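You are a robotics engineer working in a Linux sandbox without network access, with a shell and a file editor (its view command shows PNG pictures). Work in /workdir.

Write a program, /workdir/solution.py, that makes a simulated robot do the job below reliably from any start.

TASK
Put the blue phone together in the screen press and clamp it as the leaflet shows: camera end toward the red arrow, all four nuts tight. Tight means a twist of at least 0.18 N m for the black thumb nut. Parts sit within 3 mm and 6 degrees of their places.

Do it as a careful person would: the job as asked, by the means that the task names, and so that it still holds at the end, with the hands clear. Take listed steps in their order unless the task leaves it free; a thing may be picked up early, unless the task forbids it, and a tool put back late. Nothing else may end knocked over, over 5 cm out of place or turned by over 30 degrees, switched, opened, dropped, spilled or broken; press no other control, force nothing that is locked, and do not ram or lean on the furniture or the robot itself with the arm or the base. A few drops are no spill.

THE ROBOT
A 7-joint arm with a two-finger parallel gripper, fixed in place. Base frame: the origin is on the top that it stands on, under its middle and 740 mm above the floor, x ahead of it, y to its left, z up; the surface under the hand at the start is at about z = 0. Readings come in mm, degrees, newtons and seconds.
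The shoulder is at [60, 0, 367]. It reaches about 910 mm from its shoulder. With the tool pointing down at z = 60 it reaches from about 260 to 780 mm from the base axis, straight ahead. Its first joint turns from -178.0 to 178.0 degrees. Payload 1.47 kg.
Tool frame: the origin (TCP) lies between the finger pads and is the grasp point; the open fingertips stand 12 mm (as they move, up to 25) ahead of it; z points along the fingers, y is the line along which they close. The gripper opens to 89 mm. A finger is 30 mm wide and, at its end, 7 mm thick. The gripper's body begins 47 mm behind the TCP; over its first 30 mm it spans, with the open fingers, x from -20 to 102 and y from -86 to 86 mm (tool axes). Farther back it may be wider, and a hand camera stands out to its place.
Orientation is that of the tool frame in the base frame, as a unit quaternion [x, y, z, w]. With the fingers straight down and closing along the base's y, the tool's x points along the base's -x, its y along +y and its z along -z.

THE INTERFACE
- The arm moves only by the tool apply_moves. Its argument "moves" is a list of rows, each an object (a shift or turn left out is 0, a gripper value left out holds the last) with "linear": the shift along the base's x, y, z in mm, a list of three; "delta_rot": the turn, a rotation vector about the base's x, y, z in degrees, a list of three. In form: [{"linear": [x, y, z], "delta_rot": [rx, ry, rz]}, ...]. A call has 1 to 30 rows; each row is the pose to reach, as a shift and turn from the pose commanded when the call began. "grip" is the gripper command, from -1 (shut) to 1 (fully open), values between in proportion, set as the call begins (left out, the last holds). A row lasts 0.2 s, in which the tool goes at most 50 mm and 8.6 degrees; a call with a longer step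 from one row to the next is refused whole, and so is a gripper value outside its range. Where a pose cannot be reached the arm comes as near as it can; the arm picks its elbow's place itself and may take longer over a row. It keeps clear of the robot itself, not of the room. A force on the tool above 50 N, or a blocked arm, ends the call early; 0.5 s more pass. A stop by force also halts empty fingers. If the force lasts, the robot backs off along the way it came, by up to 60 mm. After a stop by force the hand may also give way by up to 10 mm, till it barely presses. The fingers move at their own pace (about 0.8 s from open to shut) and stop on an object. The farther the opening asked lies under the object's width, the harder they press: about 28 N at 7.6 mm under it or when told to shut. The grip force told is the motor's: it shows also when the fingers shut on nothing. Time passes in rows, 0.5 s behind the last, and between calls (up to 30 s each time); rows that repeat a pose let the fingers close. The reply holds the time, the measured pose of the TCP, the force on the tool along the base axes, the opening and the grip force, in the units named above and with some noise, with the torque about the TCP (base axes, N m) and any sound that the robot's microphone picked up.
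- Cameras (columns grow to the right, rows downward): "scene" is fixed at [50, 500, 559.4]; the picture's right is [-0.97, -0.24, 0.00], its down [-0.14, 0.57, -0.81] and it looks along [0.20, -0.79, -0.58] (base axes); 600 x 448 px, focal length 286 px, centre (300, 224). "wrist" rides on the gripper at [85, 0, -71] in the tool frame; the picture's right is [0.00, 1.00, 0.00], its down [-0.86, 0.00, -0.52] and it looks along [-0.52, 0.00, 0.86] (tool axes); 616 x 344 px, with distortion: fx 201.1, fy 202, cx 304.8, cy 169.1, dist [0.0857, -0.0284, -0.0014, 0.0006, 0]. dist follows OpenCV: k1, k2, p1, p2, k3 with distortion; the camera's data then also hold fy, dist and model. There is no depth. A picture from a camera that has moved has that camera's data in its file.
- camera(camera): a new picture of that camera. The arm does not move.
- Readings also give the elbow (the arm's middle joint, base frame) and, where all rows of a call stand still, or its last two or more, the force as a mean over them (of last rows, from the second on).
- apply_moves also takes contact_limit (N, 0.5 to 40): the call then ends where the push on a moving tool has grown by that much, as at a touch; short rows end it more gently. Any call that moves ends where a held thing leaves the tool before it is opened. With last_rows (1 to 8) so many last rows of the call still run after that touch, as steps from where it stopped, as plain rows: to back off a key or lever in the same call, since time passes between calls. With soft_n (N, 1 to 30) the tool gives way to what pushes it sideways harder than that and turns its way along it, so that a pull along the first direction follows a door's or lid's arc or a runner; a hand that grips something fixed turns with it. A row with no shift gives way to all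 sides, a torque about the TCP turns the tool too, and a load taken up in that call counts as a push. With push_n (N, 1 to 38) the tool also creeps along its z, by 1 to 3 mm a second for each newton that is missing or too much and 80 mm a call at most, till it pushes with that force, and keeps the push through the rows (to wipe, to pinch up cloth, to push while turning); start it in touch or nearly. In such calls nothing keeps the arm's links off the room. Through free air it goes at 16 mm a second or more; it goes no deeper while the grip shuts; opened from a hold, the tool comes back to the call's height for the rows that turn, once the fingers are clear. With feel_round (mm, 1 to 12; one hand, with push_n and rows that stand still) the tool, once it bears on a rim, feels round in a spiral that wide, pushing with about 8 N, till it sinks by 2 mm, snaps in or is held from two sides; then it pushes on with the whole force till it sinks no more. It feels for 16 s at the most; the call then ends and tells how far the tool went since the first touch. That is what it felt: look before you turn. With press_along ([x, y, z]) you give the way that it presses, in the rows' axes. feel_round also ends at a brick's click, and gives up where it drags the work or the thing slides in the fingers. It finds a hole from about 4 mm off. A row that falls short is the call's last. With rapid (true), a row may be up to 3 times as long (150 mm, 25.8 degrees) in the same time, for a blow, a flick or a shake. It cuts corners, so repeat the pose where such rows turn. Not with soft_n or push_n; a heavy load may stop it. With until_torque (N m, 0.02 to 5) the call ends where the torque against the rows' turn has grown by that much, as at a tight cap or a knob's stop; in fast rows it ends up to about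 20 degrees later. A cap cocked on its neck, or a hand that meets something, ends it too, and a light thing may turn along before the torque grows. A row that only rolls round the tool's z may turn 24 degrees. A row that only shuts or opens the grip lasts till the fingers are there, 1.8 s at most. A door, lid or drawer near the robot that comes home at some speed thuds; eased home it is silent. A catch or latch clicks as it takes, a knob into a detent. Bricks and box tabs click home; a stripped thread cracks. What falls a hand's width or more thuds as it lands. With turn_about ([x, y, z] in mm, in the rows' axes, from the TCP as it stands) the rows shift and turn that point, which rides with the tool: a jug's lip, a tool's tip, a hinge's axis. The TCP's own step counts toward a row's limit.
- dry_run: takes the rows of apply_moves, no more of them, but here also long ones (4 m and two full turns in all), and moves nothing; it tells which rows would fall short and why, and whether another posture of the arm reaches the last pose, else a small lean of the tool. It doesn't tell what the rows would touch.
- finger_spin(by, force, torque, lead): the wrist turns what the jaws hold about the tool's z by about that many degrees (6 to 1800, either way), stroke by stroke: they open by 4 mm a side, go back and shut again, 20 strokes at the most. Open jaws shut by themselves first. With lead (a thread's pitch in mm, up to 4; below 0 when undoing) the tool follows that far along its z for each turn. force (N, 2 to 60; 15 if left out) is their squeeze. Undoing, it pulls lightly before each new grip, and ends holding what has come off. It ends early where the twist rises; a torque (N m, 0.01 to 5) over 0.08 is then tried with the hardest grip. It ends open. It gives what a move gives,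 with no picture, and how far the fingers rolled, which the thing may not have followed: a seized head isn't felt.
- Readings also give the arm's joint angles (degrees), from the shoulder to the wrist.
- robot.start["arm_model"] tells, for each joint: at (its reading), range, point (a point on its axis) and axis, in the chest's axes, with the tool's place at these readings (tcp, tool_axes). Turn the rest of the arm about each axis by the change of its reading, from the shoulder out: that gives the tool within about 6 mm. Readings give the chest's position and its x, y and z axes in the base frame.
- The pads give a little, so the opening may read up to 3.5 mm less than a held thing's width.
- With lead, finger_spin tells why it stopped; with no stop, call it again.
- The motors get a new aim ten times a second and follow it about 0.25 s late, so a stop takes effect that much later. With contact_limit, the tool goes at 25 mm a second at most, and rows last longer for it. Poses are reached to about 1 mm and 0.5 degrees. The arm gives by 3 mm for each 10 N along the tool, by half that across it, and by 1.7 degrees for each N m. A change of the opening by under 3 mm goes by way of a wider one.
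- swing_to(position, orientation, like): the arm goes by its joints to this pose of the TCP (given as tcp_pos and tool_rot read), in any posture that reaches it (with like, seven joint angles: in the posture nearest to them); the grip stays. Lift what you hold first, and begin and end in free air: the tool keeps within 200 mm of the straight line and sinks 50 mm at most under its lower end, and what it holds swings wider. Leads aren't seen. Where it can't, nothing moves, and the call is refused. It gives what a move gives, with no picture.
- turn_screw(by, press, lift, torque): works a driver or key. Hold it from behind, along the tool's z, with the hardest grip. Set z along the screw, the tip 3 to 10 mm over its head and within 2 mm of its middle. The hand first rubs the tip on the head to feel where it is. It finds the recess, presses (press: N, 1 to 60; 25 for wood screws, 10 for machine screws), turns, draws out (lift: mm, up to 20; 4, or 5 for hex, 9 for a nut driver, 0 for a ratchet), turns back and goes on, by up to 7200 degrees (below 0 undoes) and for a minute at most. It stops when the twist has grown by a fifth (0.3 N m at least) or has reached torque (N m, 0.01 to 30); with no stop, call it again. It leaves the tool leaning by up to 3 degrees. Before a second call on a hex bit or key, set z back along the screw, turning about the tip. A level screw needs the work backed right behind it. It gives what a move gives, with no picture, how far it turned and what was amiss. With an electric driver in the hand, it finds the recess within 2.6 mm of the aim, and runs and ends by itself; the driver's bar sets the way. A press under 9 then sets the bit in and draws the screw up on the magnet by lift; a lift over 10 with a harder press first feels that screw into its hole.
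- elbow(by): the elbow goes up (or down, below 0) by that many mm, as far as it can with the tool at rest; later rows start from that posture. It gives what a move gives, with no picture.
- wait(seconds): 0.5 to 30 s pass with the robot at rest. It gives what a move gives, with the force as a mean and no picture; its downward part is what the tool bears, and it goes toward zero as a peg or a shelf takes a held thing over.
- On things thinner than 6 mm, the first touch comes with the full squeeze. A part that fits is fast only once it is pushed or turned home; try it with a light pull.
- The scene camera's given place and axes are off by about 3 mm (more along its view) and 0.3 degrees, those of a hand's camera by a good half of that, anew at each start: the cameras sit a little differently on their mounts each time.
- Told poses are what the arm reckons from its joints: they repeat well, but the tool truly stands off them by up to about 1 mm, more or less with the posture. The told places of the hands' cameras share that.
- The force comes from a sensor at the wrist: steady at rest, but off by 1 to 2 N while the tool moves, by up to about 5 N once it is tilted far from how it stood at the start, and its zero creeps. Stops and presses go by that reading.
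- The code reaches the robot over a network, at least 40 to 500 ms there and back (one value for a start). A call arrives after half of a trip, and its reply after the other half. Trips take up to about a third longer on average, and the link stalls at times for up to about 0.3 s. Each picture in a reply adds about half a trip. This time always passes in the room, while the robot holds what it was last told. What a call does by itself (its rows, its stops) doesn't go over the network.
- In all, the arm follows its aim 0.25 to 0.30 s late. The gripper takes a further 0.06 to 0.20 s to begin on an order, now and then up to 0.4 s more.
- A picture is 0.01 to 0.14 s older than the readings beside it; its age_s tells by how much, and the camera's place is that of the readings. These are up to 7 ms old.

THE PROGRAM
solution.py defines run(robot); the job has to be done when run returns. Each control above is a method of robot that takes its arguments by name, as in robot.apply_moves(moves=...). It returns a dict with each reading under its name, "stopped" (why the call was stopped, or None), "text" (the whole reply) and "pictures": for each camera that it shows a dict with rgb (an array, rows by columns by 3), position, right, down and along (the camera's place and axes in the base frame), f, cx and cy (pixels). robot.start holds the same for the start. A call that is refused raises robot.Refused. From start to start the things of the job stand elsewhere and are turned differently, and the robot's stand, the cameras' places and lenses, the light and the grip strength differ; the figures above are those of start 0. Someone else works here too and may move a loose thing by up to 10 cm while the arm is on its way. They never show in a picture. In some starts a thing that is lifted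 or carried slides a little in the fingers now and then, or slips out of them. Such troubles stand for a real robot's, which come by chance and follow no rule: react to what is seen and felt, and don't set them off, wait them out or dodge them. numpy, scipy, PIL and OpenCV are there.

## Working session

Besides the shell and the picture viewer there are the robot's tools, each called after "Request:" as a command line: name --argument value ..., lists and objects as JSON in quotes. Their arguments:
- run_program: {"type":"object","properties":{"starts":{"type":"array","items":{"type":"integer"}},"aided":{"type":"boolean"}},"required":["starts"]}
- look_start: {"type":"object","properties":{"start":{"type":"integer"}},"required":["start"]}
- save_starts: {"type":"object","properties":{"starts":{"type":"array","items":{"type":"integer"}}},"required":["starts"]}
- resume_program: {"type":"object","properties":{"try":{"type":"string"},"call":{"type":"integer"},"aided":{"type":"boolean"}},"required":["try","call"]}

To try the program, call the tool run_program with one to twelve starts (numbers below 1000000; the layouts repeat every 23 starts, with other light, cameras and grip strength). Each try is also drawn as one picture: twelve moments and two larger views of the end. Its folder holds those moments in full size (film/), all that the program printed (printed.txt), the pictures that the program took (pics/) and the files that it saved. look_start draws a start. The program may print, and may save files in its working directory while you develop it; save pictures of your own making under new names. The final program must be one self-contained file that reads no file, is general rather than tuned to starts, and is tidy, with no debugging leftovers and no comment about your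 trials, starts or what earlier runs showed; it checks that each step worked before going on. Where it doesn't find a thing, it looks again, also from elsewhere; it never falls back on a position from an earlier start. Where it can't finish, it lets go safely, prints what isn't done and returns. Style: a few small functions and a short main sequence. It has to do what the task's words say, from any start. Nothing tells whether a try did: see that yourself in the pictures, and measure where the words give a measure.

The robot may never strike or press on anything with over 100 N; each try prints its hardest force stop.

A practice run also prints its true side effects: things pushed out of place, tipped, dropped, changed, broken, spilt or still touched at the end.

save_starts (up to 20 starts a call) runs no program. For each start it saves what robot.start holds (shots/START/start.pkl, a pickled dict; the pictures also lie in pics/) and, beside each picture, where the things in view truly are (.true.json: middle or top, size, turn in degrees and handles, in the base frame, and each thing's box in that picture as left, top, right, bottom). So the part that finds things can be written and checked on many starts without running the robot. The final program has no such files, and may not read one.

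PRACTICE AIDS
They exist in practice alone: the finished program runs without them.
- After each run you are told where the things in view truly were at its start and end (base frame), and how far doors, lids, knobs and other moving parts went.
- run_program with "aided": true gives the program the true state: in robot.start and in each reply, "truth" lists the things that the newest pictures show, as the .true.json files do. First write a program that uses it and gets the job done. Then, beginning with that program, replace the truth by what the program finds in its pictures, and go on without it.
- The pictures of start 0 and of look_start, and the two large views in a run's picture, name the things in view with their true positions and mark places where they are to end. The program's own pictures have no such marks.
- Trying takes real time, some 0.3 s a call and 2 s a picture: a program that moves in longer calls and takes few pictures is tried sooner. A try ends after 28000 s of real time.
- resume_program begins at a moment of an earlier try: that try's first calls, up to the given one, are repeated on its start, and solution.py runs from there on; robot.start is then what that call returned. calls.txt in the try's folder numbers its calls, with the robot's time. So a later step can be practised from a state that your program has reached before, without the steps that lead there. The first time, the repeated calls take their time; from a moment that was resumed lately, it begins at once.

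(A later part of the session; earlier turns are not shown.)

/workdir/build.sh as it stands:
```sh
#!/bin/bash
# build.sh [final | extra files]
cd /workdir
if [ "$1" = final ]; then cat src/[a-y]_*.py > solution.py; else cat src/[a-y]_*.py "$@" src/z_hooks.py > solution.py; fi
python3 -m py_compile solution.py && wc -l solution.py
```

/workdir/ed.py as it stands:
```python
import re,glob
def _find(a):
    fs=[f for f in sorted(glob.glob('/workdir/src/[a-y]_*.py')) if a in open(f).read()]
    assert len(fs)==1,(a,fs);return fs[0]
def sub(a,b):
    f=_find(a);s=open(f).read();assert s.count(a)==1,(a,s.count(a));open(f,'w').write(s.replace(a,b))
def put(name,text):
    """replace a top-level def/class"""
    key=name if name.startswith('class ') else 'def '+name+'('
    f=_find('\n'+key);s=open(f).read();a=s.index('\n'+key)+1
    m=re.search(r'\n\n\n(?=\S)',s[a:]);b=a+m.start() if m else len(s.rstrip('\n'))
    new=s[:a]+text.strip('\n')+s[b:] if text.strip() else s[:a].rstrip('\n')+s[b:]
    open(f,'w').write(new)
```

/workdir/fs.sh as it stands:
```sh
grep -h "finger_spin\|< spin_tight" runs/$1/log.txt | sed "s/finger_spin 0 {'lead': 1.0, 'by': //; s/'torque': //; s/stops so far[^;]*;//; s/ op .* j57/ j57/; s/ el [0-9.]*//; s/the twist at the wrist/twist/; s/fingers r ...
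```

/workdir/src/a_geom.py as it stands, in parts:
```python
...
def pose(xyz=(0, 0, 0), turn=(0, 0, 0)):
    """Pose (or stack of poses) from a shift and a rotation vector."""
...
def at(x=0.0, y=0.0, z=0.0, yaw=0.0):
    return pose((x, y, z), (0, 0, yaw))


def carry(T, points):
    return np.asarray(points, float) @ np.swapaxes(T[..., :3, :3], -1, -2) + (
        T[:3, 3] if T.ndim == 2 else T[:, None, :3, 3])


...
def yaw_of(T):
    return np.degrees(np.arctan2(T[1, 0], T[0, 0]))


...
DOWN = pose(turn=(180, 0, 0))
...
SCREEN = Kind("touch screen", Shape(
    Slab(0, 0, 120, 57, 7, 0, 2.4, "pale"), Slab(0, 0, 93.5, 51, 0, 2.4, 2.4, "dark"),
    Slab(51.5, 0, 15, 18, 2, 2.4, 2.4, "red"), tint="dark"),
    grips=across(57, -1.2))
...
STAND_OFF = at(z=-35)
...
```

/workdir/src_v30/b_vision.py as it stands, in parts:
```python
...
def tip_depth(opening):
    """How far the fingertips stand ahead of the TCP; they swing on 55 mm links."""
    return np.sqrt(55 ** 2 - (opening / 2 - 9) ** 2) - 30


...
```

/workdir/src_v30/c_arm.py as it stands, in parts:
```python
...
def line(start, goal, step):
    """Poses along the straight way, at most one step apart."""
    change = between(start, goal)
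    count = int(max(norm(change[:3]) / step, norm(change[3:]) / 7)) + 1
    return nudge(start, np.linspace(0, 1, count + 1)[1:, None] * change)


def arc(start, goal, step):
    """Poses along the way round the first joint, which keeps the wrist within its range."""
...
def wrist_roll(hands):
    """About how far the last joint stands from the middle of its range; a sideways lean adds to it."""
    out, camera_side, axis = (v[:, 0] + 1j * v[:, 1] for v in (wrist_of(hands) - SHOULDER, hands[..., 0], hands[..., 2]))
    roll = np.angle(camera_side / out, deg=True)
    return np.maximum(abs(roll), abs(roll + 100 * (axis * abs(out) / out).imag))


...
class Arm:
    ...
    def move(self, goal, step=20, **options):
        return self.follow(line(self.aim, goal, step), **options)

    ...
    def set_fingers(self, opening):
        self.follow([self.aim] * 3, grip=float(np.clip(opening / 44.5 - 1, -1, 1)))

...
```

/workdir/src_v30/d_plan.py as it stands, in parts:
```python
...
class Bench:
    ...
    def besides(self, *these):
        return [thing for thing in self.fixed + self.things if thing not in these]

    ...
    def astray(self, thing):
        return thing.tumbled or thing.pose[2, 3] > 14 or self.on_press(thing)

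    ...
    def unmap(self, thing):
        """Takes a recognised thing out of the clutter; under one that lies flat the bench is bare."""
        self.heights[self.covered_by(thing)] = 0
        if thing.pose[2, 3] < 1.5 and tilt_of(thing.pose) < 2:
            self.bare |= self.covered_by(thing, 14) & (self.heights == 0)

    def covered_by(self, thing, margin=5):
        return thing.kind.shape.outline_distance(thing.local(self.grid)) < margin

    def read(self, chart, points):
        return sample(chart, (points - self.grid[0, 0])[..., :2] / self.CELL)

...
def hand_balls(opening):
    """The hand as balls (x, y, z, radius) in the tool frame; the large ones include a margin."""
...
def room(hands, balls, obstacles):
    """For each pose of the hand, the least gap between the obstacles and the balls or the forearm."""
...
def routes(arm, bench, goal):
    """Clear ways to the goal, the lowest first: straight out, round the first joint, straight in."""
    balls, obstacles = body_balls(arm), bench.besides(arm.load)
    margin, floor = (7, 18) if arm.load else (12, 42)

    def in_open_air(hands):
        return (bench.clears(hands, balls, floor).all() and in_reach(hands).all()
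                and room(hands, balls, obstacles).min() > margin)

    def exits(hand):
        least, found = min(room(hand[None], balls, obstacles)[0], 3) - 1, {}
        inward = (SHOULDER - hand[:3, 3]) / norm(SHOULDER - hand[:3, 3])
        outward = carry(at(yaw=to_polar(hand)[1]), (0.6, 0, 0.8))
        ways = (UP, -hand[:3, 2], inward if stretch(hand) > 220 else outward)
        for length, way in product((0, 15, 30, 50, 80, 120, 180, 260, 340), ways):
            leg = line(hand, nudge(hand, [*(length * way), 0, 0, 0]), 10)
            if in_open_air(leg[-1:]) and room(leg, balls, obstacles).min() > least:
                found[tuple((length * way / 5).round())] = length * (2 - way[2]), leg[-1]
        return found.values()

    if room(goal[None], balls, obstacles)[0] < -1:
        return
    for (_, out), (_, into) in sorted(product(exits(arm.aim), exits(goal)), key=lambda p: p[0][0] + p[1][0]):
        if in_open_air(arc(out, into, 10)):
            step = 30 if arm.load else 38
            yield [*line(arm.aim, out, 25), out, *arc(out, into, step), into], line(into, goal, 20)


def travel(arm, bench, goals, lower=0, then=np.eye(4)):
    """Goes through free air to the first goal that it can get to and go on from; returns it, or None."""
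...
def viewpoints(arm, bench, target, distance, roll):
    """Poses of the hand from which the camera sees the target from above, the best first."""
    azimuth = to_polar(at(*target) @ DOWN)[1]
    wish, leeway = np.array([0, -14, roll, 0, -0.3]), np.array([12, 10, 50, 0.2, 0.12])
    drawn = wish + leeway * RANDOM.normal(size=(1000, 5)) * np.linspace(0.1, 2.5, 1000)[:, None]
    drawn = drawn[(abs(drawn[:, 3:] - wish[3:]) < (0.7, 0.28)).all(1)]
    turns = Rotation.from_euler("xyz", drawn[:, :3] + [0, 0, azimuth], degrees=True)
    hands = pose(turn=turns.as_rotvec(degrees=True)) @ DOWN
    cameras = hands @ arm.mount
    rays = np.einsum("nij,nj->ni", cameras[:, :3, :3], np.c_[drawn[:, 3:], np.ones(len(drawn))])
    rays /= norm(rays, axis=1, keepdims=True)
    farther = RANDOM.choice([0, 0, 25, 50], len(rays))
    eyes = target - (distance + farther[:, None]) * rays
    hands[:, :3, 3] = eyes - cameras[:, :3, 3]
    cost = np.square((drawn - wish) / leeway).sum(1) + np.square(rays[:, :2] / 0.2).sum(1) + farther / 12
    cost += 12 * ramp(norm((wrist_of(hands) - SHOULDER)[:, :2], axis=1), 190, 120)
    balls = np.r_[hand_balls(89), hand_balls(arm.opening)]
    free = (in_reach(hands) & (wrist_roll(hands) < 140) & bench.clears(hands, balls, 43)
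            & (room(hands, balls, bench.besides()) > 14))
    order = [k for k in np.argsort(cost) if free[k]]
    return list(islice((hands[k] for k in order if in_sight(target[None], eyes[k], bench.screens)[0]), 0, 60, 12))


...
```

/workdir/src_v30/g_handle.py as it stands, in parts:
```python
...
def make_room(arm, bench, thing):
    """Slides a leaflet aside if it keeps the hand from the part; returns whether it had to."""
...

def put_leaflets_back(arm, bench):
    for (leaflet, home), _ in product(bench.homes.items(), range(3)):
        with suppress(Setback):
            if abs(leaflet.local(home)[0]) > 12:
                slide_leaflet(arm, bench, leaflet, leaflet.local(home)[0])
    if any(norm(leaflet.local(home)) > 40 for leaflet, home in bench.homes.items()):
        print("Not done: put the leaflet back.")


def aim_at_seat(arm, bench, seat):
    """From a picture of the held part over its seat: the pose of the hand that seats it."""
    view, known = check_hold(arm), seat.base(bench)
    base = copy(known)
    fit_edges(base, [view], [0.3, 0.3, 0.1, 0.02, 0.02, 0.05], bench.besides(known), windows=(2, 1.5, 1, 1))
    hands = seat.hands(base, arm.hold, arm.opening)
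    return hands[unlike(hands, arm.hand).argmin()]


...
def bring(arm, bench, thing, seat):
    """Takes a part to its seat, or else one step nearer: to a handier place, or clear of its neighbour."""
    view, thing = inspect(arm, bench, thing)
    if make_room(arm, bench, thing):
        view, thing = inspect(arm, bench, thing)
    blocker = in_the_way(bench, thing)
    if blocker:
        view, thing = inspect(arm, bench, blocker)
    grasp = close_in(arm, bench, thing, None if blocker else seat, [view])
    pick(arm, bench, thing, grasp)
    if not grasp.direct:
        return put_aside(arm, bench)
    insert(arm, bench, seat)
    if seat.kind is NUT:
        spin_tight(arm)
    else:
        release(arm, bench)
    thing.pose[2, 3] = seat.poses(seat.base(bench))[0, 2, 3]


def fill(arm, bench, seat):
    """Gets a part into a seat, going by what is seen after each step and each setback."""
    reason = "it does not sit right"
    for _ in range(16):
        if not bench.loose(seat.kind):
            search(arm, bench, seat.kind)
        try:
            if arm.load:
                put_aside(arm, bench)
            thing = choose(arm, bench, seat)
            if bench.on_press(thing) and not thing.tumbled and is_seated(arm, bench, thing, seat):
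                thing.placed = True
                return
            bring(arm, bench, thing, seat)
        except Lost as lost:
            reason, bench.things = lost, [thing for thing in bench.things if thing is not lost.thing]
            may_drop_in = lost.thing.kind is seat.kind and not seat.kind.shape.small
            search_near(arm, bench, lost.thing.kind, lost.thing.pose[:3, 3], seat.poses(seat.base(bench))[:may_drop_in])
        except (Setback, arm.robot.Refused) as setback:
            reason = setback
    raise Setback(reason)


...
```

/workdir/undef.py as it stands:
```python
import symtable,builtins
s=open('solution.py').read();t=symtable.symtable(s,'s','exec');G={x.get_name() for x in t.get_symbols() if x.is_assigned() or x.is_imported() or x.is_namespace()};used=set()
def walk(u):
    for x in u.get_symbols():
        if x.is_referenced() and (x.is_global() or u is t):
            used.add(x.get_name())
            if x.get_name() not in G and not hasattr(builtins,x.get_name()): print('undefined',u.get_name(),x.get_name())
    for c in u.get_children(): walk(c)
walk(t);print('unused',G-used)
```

View /workdir/tmp/a.png

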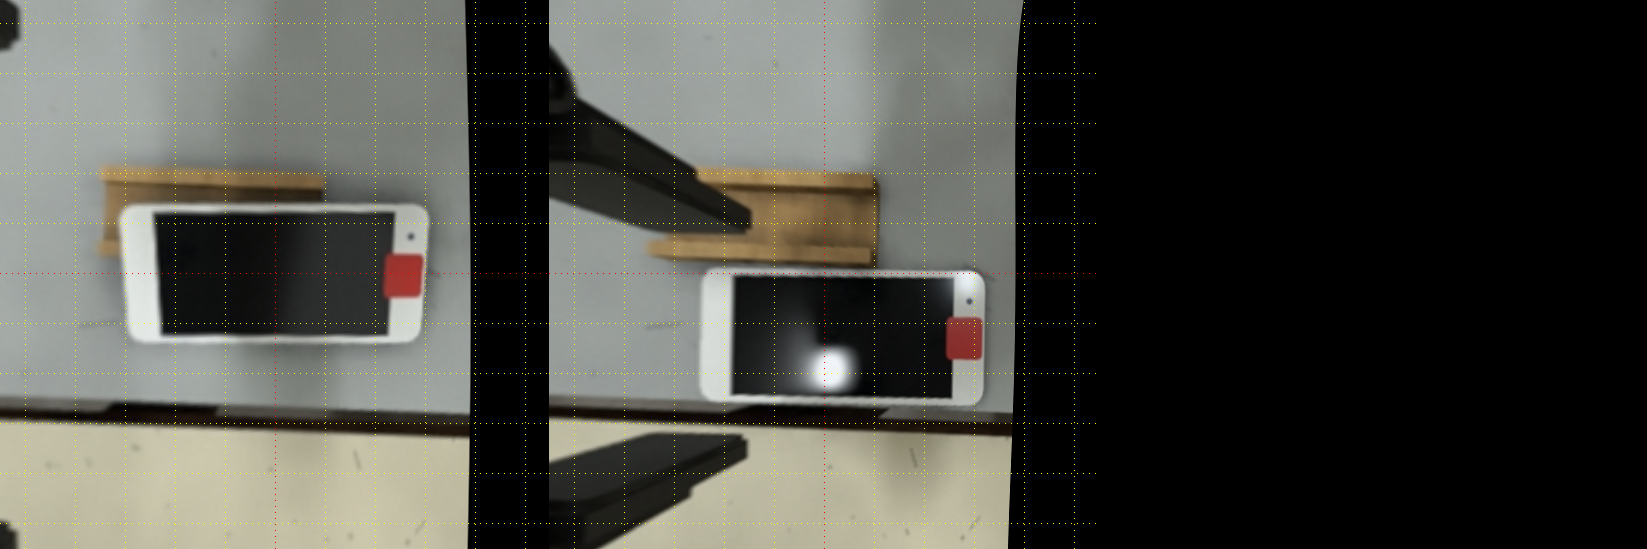

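```bash
cd /workdir && python3 - <<'EOF'
from ed import *
sub('''def put_leaflets_back(arm, bench):''','''def push_level(arm, bench, thing):
    """Pushes a screen that leans with a long edge on the bench up onto its rest; returns whether it did."""
    slope = thing.pose[2, 1]
    low_edge = carry(thing.pose, (0, -28.5 * np.sign(slope), 0))
    if thing.kind is not SCREEN or abs(slope) < 0.1 or low_edge[2] > 2.5:
        return False
    uphill = at(*low_edge[:2], yaw=yaw_of(thing.pose) + 90 * np.sign(slope))
    starts = np.array([uphill @ at(-14, 0, tip_depth(0) + 4, roll) @ DOWN for roll in (90, -90)])
    arm.set_fingers(0)
    start = travel(arm, bench, starts[np.argsort(wrist_roll(starts))], lower=4)
    if start is None:
        return False
    arm.move(at(z=-6.5) @ start, step=0.6, contact_limit=2)
    arm.move(pose(29 * uphill[:3, 0]) @ arm.hand, step=2, contact_limit=6)
    arm.move(start, step=6)
    arm.move(start @ STAND_OFF)
    return True


def put_leaflets_back(arm, bench):''')
sub('''    if make_room(arm, bench, thing):
''','''    if make_room(arm, bench, thing) or push_level(arm, bench, thing):
''')
sub('''            self.bare |= self.covered_by(thing, 14) & (self.heights == 0)
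''','''            self.bare |= self.covered_by(thing, 14) & (self.heights == 0)
        elif not self.astray(thing):
            self.heights[self.covered_by(thing, -8)] = 0.7 * thing.pose[2, 3]
''')
sub('''"""Takes a recognised thing out of the clutter; under one that lies flat the bench is bare."""''','''"""Takes a recognised thing out of the clutter; under it there is bare bench, or what it rests on."""''')
sub('''            step = 30 if arm.load else 38
            yield [*line(arm.aim, out, 25), out, *arc(out, into, step), into], line(into, goal, 20)''','''            step = 38 if not arm.load else 15 if arm.load.kind is SCREEN else 30
            yield [*line(arm.aim, out, 0.7 * step), out, *arc(out, into, step), into], line(into, goal, 20)''')
sub('for _ in range(16):\n        if not bench.loose','for _ in range(20):\n        if not bench.loose')
EOF
python3 - <<'EOF'
# move push_level after put_leaflets_back for tidiness
import re
f='/workdir/src/g_handle.py';s=open(f).read()
a=s.index('def push_level');b=s.index('def put_leaflets_back');c=s.index('def aim_at_seat')
s=s[:a]+s[b:c]+s[a:b]+s[c:];open(f,'w').write(s)
EOF
cat src/z_hooks.py | head -90; grep -n "force" runs/030_start135/log.txt | cut -c1-220 | head; grep -n "force" runs/030_start136/log.txt | cut -c1-220 | head
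```

```text
# ================= DEV HOOKS
import pickle, time, traceback
np.set_printoptions(precision=1,suppress=True,linewidth=200)
_S={'views':[], 'arm':None,'bench':None,'n':0}
_T0=time.time();_LOG=open('log.txt','w')
def L(*a):
    print(f"[{_S['n']}]",*a,file=_LOG,flush=True)
def tw(T):
    return f"({T[0,3]:.1f},{T[1,3]:.1f},{T[2,3]:.1f} y{yaw_of(T):.1f} t{tilt_of(T):.1f})"
def _fmt(x):
    if isinstance(x,Thing): return f"{x.kind.name.split()[-1]}{tw(x.pose)}s{x.sureness:.2f}"
    if isinstance(x,Kind): return x.name
    if isinstance(x,np.ndarray): return tw(x) if x.shape==(4,4) else str(x) if x.size<7 else f'arr{x.shape}'
    if isinstance(x,(Arm,Bench,View)): return ''
    if isinstance(x,(list,tuple)): return '['+' '.join(_fmt(y) for y in x[:4])+']'
    if isinstance(x,float): return f'{x:.2f}'
    if hasattr(x,'__dataclass_fields__'): return '{'+' '.join(k+'='+_fmt(getattr(x,k)) for k in x.__dataclass_fields__)+'}'
    return str(x)
class _Rob:
    def __init__(s,r): s._r=r; s.start=r.start; s.Refused=r.Refused
    def __getattr__(s,n):
        def f(**k):
            if _S['n']-_S.get('fill',_S['n'])>330: raise RuntimeError('dev cap')
            r=getattr(s._r,n)(**k);_S['n']+=1;_S['reply']=r
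            if n=='dry_run':
                if not r["text"].startswith("every row"): L('   dry',r['text'][:200])
            elif n!='camera':
                L('   ',n,len(k.get('moves',[])),{a:(round(b,2) if isinstance(b,float) else b) for a,b in k.items() if a!='moves'},r['time_s'],r['tcp_pos'],'F',r['wrist_force'],'op',r['opening'],r['finger_force'],'j57',*[int(r['joint angles'][k]) for k in (4,6)],'el',r['elbow'][2],r['text'].split('time_s')[0][:150],*[t[:110].replace('\n','; ') for t in r['text'].split('chest axes')[1].split('\n',1)[1:]])
            return r
        return f
def _snap():
    b=_S['bench']
    return [(t.kind.name,t.pose.copy(),t.sureness,t.placed) for t in b.fixed+b.things] if b else []
_look=Arm.look
def _look2(s):
    if _S['views']: _S['views'][-1]['after']=_snap()
    v=_look(s);v.n=_S['n']
    _S['views'].append(dict(n=_S['n'],hand=v.hand,mount=v.mount,op=s.opening,before=_snap(),hold=s.hold if s.load else None,load=s.load and s.load.kind.name,truth=_S['reply'].get('truth')));L('   look',tw(v.pose));return v
Arm.look=_look2
_binit=Bench.__init__
def _binit2(s,*a): _binit(s,*a);_S['bench']=s;L('bench',_fmt(a[0]),[(tw(inv(a[0].pose)@l.pose@at(y=-150))) for l in a[1]])
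Bench.__init__=_binit2
def _wrap(name,loud=False):
    g=globals()
    if name not in g: return
    f=g[name]
    def w(*a,**k):
        if name=='fill': _S['fill']=_S['n']
        L('>',name,*[_fmt(x) for x in a],k or '');t=time.process_time()
        try: r=f(*a,**k)
        except Exception as e:
            L('!',name,repr(e))
            if loud: print(f"[{_S['n']}]",e)
            raise
        L('<',name,_fmt(r),*[_fmt(x) for x in a if isinstance(x,Thing)],f'cpu {time.process_time()-t:.1f}');return r
    g[name]=w
for _n in 'slide_leaflet leaflet_shift gauge_press survey plan_grasp misfit untwist press_home spin_tight release inspect close_in pick put_aside insert aim_at_seat search_near search find_attitude tighten in_the_way fill'.split(): _wrap(_n)
_si=Setback.__init__
def _si2(s,m):
    _si(s,m)
    if isinstance(m,str) and 'no place to look' not in m: print(f"[{_S['n']}]",m)
Setback.__init__=_si2
_ch=check_hold
def check_hold(arm):
    h=arm.hold;v=_ch(arm);L('   hold',tw(h),'change',between(h,arm.hold))
    for t in _S['reply'].get('truth') or []:
        c=t.get('centre',t.get('middle'))
        if c and arm.load.kind.name in t['name'] and norm(c-arm.load.pose[:3,3])<30: L('   true',c,t['yaw'],t['tilt'],t['foot_top_z'],'mine',tw(arm.load.pose))
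    return v
_run=run
def run(robot):
    try: _run(_Rob(robot))
    except Exception: print(traceback.format_exc()[-500:])
    b=_S['bench']
    if _S['views']: _S['views'][-1]['after']=_snap()
    if b:
        for t in b.things: L('end',_fmt(t),tw(inv(b.press.pose)@t.pose),t.placed)
    pickle.dump(dict(views=_S['views'],bare=b and b.bare,heights=b and b.heights.astype('u1'),grid0=b and b.grid[0,0]),open('state.pkl','wb'))
    print('calls',_S['n'],'pics',len(_S['views']),'cpu %.0f'%time.process_time(),'wall %.0f'%(time.time()-_T0))
147:[145]     apply_moves 9 {'contact_limit': 4} 250.4 [217.5, -416.0, 42.9] F [-0.8, 0.0, 0.0] op 28.1 25.5 j57 32 -2 el 585.9  stopped in row 9: the force on the tool changed by as much as was asked; the commanded pose
214:[172]     apply_moves 9 {'contact_limit': 4} 298.9 [162.9, -294.0, 42.8] F [-0.7, -0.7, 0.6] op 28.1 27.4 j57 18 5 el 628.0  stopped in row 9: the force on the tool changed by as much as was asked; the commanded pose
270:[196]     apply_moves 9 {'contact_limit': 4} 332.1 [162.9, -416.2, 43.2] F [-0.7, -0.4, 0.4] op 28.1 24.9 j57 -12 23 el 598.0  stopped in row 9: the force on the tool changed by as much as was asked; the commanded po
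329:[223]     apply_moves 9 {'contact_limit': 4} 379.2 [217.2, -293.3, 43.4] F [-0.5, -0.7, 0.6] op 28.1 26.3 j57 -1 29 el 624.1  stopped in row 9: the force on the tool changed by as much as was asked; the commanded pos
386:[248]     apply_moves 16 {'contact_limit': 4} 422.3 [190.3, -359.5, 34.6] F [-0.1, -1.1, 0.6] op 56.8 25.8 j57 -7 25 el 607.1  stopped in row 16: the force on the tool changed by as much as was asked; the commanded p
441:[275]     apply_moves 12 {'contact_limit': 4} 464.5 [190.2, -354.6, 43.0] F [-0.4, -1.2, 0.4] op 57.1 25.4 j57 -4 23 el 614.1  stopped in row 12: the force on the tool changed by as much as was asked; the commanded p
512:[310]     apply_moves 15 {'contact_limit': 2.5} 517.8 [189.7, -340.5, 50.3] F [-0.7, -0.6, 0.5] op 0.0 23.0 j57 -35 -42 el 616.9  stopped in row 14: the force on the tool changed by as much as was asked; the commande
545:[323]     apply_moves 7 {'contact_limit': 2} 541.2 [230.0, -524.4, 25.9] F [-1.0, -0.5, 1.2] op 36.4 0.1 j57 -20 -68 el 532.0  stopped in row 4: the force on the tool changed by as much as was asked; the commanded po
578:[338]     apply_moves 8 {'contact_limit': 2} 567.6 [227.9, -518.8, 25.7] F [-0.6, -0.1, 0.7] op 38.4 0.2 j57 2 5 el 540.0  stopped in row 5: the force on the tool changed by as much as was asked; the commanded pose n
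614:[363]     apply_moves 15 {'contact_limit': 2.5} 602.8 [190.4, -394.0, 50.9] F [-1.0, -0.5, 0.2] op 0.0 21.7 j57 -16 -59 el 607.1  stopped in row 14: the force on the tool changed by as much as was asked; the commande
155:[152]     apply_moves 9 {'contact_limit': 4} 285.1 [519.9, -141.8, 42.1] F [-0.1, 0.3, 0.4] op 28.1 22.6 j57 21 12 el 576.0  stopped in row 9: the force on the tool changed by as much as was asked; the commanded pose
221:[178]     apply_moves 9 {'contact_limit': 4} 328.1 [393.5, -92.8, 42.6] F [-0.2, 0.2, 0.7] op 28.1 24.1 j57 25 11 el 619.0  stopped in row 9: the force on the tool changed by as much as was asked; the commanded pose 
279:[204]     apply_moves 9 {'contact_limit': 4} 370.4 [479.7, -179.4, 43.3] F [-0.2, 0.7, -0.1] op 28.1 21.8 j57 4 17 el 590.1  stopped in row 9: the force on the tool changed by as much as was asked; the commanded pose
312:[218]     apply_moves 13 {} 391.3 [350.1, -70.1, 72.8] F [0.0, 0.3, 0.2] op 44.4 0.0 j57 -46 136 el 646.0  stops so far: 1, the hardest at 50 N; stopped in row 3: the force on the tool passed its limit at 50 N (the r
358:[245]     apply_moves 9 {'contact_limit': 4} 439.1 [434.0, -54.9, 50.2] F [-0.7, 0.3, 1.0] op 28.1 22.9 j57 5 32 el 617.9  stops so far: 1, the hardest at 50 N; stopped in row 6: the force on the tool changed by as m
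416:[271]     apply_moves 15 {'contact_limit': 4} 486.2 [456.3, -117.3, 35.8] F [-0.1, 0.9, 0.3] op 56.9 22.9 j57 29 6 el 595.0  stops so far: 1, the hardest at 50 N; stopped in row 15: the force on the tool changed by a
465:[292]     apply_moves 11 {'contact_limit': 3} 528.9 [425.9, -309.0, 23.8] F [-0.3, -0.1, 0.4] op 57.1 22.7 j57 4 -89 el 568.9  stops so far: 1, the hardest at 50 N; stopped in row 11: the force on the tool changed by
506:[312]     apply_moves 11 {'contact_limit': 4} 566.5 [455.9, -116.6, 43.1] F [-0.3, 0.0, 0.6] op 57.1 21.8 j57 13 18 el 603.0  stops so far: 1, the hardest at 50 N; stopped in row 11: the force on the tool changed by 
584:[354]     apply_moves 15 {'contact_limit': 2.5} 634.8 [445.4, -107.3, 50.4] F [-0.2, -0.3, 0.3] op 0.0 19.1 j57 -3 -58 el 612.0  stops so far: 1, the hardest at 50 N; stopped in row 14: the force on the tool changed 
622:[371]     apply_moves 11 {'contact_limit': 3} 673.3 [449.5, -333.4, 22.9] F [-0.1, 0.0, 0.2] op 51.1 21.3 j57 -24 -42 el 548.9  stops so far: 1, the hardest at 50 N; stopped in row 10: the force on the tool changed b
```

```bash
cd /workdir && sed -i "s/for _n in 'slide_leaflet/for _n in 'push_level slide_leaflet/" src/z_hooks.py; cat lg.sh; echo 136; ./lg.sh 030_start136 210 222 330; n=$(grep -m1 "stops so far" runs/030_start135/log.txt | sed 's/\].*//;s/\[//'); echo 135 $n; ./lg.sh 030_start135 $((n-4)) $((n+2)) 330; echo 137; ./lg.sh 030_start137 710 721 230
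```

```text
#!/bin/bash
# lg.sh RUN from to [width]
awk -v a=$2 -v b=$3 '{n=substr($1,2)+0; if (n>=a && n<=b) print}' runs/$1/log.txt | grep -v -e 'plan_grasp' -e in_the_way -e '> aim_at' -e 'release' -e recover -e 'dry every row' -e 'try_to' -e '> close_in' -e '> pick' -e '> inspect' -e "'grip': 1.0" -e '> misfit' -e ' fill' -e '> insert' -e '< put_' -e '< insert' | sed -e 's/apply_moves/mv/; s/(the readings are from after the stop); the commanded pose is now the measured one//; s/ \+/ /g; s/{kind=[^}]*}//; s/contact_limit/cl/; s/stops so far: [0-9]*, the hardest at [0-9]* N;\?//; s/the force on the tool changed by as much as was asked.*/touch/; s/ el [0-9.]*//; s/ cpu.*//; s/, /,/g; s/stopped in //' | cut -c1-${4:-190}
136
[211] look (479.5,-175.7,166.0 y-117.0 t163.5)
[211] < misfit 0.19 block(478.7,-178.4,11.5 y-134.6 t0.0)s0.55
[213] mv 16 {} 383.4 [351.7,-70.2,65.3] F [0.0,0.2,0.0] op 88.3 0.1 j57 36 75 
[214] elbow 0 {'by': 200} 385.6 [351.4,-70.1,65.5] F [0.2,0.0,0.1] op 88.3 0.1 j57 -49 138 
[215] look (337.9,-131.3,152.7 y169.3 t163.7)
[215] < inspect [ block(321.3,-129.7,0.0 y-156.4 t0.0)s0.95] block(321.3,-129.7,0.0 y-156.4 t0.0)s0.95
[216] mv 3 {'grip': -0.1} 389.9 [351.8,-70.2,65.4] F [2.4,-0.4,-0.1] op 40.1 0.9 j57 -48 138 
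[218] mv 13 {} 391.3 [350.1,-70.1,72.8] F [0.0,0.3,0.2] op 44.4 0.0 j57 -46 136  row 3: the force on the tool passed its limit at 50 N (the rea
[219] mv 1 {'cl': 10} 392.8 [350.7,-70.7,87.7] F [0.2,0.2,0.2] op 41.5 0.1 j57 -44 132 
[219] ! close_in Setback('something is in the way of the hand')
[221] mv 5 {} 395.1 [321.7,-59.3,89.5] F [0.4,0.3,0.3] op 41.5 0.1 j57 -57 134 
135 599
[595] mv 1 {'cl': 6} 1149.1 [150.5,-269.7,99.3] F [-0.3,-0.3,0.3] op 26.0 25.9 j57 1 2 
[596] look (171.0,-352.1,171.7 y-165.1 t149.1)
[596] hold (-0.2,0.0,27.8 y-0.0 t180.0) change [-0.5 -0. 0. -0. 0. -0. ]
[596] true [150.0,-269.0,79.0] 20.0 1 [71.0,86.0] mine (150.4,-269.2,71.5 y-75.0 t0.2)
[596] < aim_at_seat (150.6,-269.6,83.2 y-75.0 t180.0)
[597] mv 1 {'cl': 6} 1150.2 [150.7,-270.4,95.9] F [-0.3,-0.1,0.7] op 26.0 25.3 j57 -4 6 
[598] mv 8 {'cl': 4} 1151.8 [150.5,-269.9,89.2] F [0.2,0.6,2.4] op 25.7 25.1 j57 -14 13 row 5: touch
[598] > spin_tight 
[599] finger_spin 0 {'lead': 1.0,'by': 1800,'torque': 0.07} 1180.1 [149.1,-269.2,87.0] F [-1.4,0.2,0.7] op 25.7 27.8 j57 -25 117  stopped: the force on the tool passed its limit at 55 N (the readings are
[600] mv 3 {'grip': -0.15} 1182.1 [149.1,-269.2,86.9] F [-0.7,-0.1,0.4] op 38.4 0.1 j57 -25 117 
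[601] mv 17 {} 1186.1 [149.0,-269.0,87.2] F [-0.5,-0.2,0.6] op 38.4 0.1 j57 -55 21 
137
[710] look (275.8,58.2,162.6 y24.6 t162.1)
[710] < inspect [ buffer(245.6,58.5,0.0 y0.0 t0.0)s0.91] buffer(245.6,58.5,0.0 y0.0 t0.0)s0.91
[711] mv 3 {'grip': -0.33} 1237.2 [288.1,-4.4,71.9] F [0.8,0.2,-0.2] op 29.6 0.0 j57 -7 -118 
[713] mv 30 {} 1242.2 [272.4,26.8,82.2] F [0.8,0.1,-0.2] op 29.6 0.0 j57 24 -31 stops so far: 1; row 19: the arm was blocked (arm near the robot's body); the commanded pose is now 
[714] mv 1 {'cl': 10} 1243.5 [272.1,26.5,97.4] F [0.6,0.1,-0.2] op 29.6 0.0 j57 32 -36 stops so far: 1
[714] ! close_in Setback('something is in the way of the hand')
[716] mv 18 {} 1245.6 [273.0,32.4,96.9] F [0.7,0.2,-0.3] op 29.6 0.0 j57 31 -26 stops so far: 2; row 5: the arm was blocked (arm near the robot's body); the commanded pose is now t
[717] mv 1 {'cl': 10} 1247.0 [272.3,32.6,112.0] F [0.7,0.2,-0.1] op 29.6 0.0 j57 35 -28 stops so far: 2
[717] ! inspect Setback('something is in the way of the hand')
[719] mv 17 {} 1251.5 [264.5,10.0,85.4] F [0.8,0.3,-0.3] op 29.6 0.1 j57 7 -106 stops so far: 2
[721] look (268.4,90.2,161.7 y11.8 t150.5)
[721] < inspect [ buffer(246.0,58.7,0.0 y0.0 t0.0)s0.92] buffer(246.0,58.7,0.0 y0.0 t0.0)s0.92
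```

```bash
cd /workdir && python3 - <<'EOF'
from ed import *
sub('''            & (room(hands, balls, bench.besides()) > 14))''','''            & (room(hands, np.r_[balls, hand_balls(30)], bench.besides()) > 14))''')
EOF
./build.sh && python3 undef.py; sed -n '599,601p' runs/030_start135/calls.txt | cut -c1-400; grep "^\[599\]" runs/030_start135/log.txt | cut -c1-600; bash fs.sh 030_start135 | cut -c1-200 | head -24; ./lg.sh 030_start136 778 790 200
```

```text
1879 solution.py
unused set()
599 1180.1 s finger_spin
600 1182.1 s apply_moves
601 1186.1 s apply_moves
[599]     finger_spin 0 {'lead': 1.0, 'by': 1800, 'torque': 0.07} 1180.1 [149.1, -269.2, 87.0] F [-1.4, 0.2, 0.7] op 25.7 27.8 j57 -25 117 el 655.1  stops so far: 1, the hardest at 55 N; stopped: the force on the tool passed its limit at 55 N (the readings are
[566] 1800,0.07} 1007.9 [230.7,-441.1,87.6] F [-0.8,0.0,0.3] j57 -39 174 1040.0; strokes: 7
[568] 1800,0.07} 1076.9 [230.6,-441.8,85.2] F [-0.5,-0.1,0.9] j57 -32 175 1080.0; strokes: 7
[570] 1800,0.07} 1096.1 [231.3,-441.3,85.3] F [-0.3,-0.5,0.4] j57 -65 -1 30.0; strokes: 2; stopped: twist rose to the torque asked for
[572] 70,0.25} 1110.2 [231.0,-441.8,85.2] F [-0.6,-0.5,0.6] j57 -62 26 10.0; strokes: 2; stopped: twist rose to the torque asked for
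[575] < spin_tight True cpu 0.0
[599] 1800,0.07} 1180.1 [149.1,-269.2,87.0] F [-1.4,0.2,0.7] j57 -25 117 stopped: the force on the tool passed its limit at 55 N (the readings are
[603] < spin_tight False cpu 0.0
[614] 1800,0.07} 1270.3 [150.2,-268.4,79.0] F [-0.7,0.0,0.4] j57 59 161 1100.0; strokes: 7
[616] 1800,0.07} 1324.5 [151.0,-269.2,76.9] F [-1.0,0.0,0.4] j57 43 83 648.0; strokes: 6; stopped: twist rose to 
[618] 70,0.25} 1343.7 [150.6,-268.5,77.0] F [-0.8,0.5,0.3] j57 34 43 57.0; strokes: 2; stopped: twist rose to t
[620] < spin_tight True cpu 0.1
[644] 1800,0.07} 1448.7 [150.0,-441.5,87.0] F [-0.5,0.0,0.9] j57 55 159 1100.0; strokes: 7
[646] 1800,0.07} 1524.8 [150.4,-441.2,84.0] F [-0.3,0.5,0.8] j57 50 98 1009.0; strokes: 8; stopped: twist rose to
[648] 70,0.25} 1541.1 [150.6,-441.2,83.8] F [-0.3,0.3,0.5] j57 36 35 10.0; strokes: 2; stopped: twist rose to t
[650] < spin_tight True cpu 0.1
[701] 1800,0.07} 1688.9 [230.0,-268.9,86.2] F [-0.2,0.0,0.5] j57 49 166 1100.0; strokes: 7
[703] 1800,0.07} 1765.2 [230.4,-269.0,84.0] F [0.0,0.3,-0.4] j57 42 105 1019.0; strokes: 8; stopped: twist rose to
[705] 70,0.25} 1782.8 [230.1,-269.2,83.5] F [-0.1,-0.1,-0.2] j57 23 21 27.0; strokes: 2; stopped: twist rose to t
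[707] < spin_tight True cpu 0.0
[717] 1800,0.07} 1809.3 [230.2,-440.4,83.4] F [-0.3,0.2,-0.5] j57 15 -5 0.0; strokes: 2; stopped: twist rose to th
[719] 70,0.25} 1822.0 [230.4,-440.7,83.2] F [-0.5,0.0,-0.8] j57 17 1 0.0; strokes: 2; stopped: twist rose to th
[721] < spin_tight True cpu 0.0
[726] 1800,0.07} 1841.6 [150.2,-268.6,83.5] F [-0.6,0.3,-0.6] j57 10 -3 0.0; strokes: 2; stopped: twist rose to th
[728] 70,0.25} 1854.6 [150.3,-268.9,83.8] F [-0.8,0.5,-0.5] j57 11 11 1.0; strokes: 2; stopped: twist rose to th
[779] mv 9 {} 1884.7 [373.8,12.6,113.3] F [0.2,-0.5,0.5] op 37.9 0.1 j57 -63 95 
[781] look (423.6,-25.9,199.8 y-126.8 t163.3)
[781] < misfit inf nut(419.5,-29.7,55.3 y-0.5 t0.0)s0.08
[783] mv 6 {} 1889.3 [378.2,19.7,113.8] F [0.2,-0.2,0.3] op 88.3 0.1 j57 -52 100 
[784] look (420.2,-29.3,199.6 y-138.3 t162.5)
[784] ! inspect Lost('the thumb nut is gone')
[784] > search_near thumb nut [419. -29.1 55.3] [] 
[786] mv 10 {} 1892.7 [337.7,108.7,166.0] F [0.2,-0.2,0.0] op 88.3 0.0 j57 -28 62 
[787] look (405.0,92.4,248.0 y-105.1 t159.2)
[789] mv 15 {} 1897.0 [344.4,-37.7,159.9] F [-0.2,-0.1,0.3] op 88.3 0.2 j57 -38 101 
[790] look (369.7,-94.8,247.2 y-160.7 t163.7)
```

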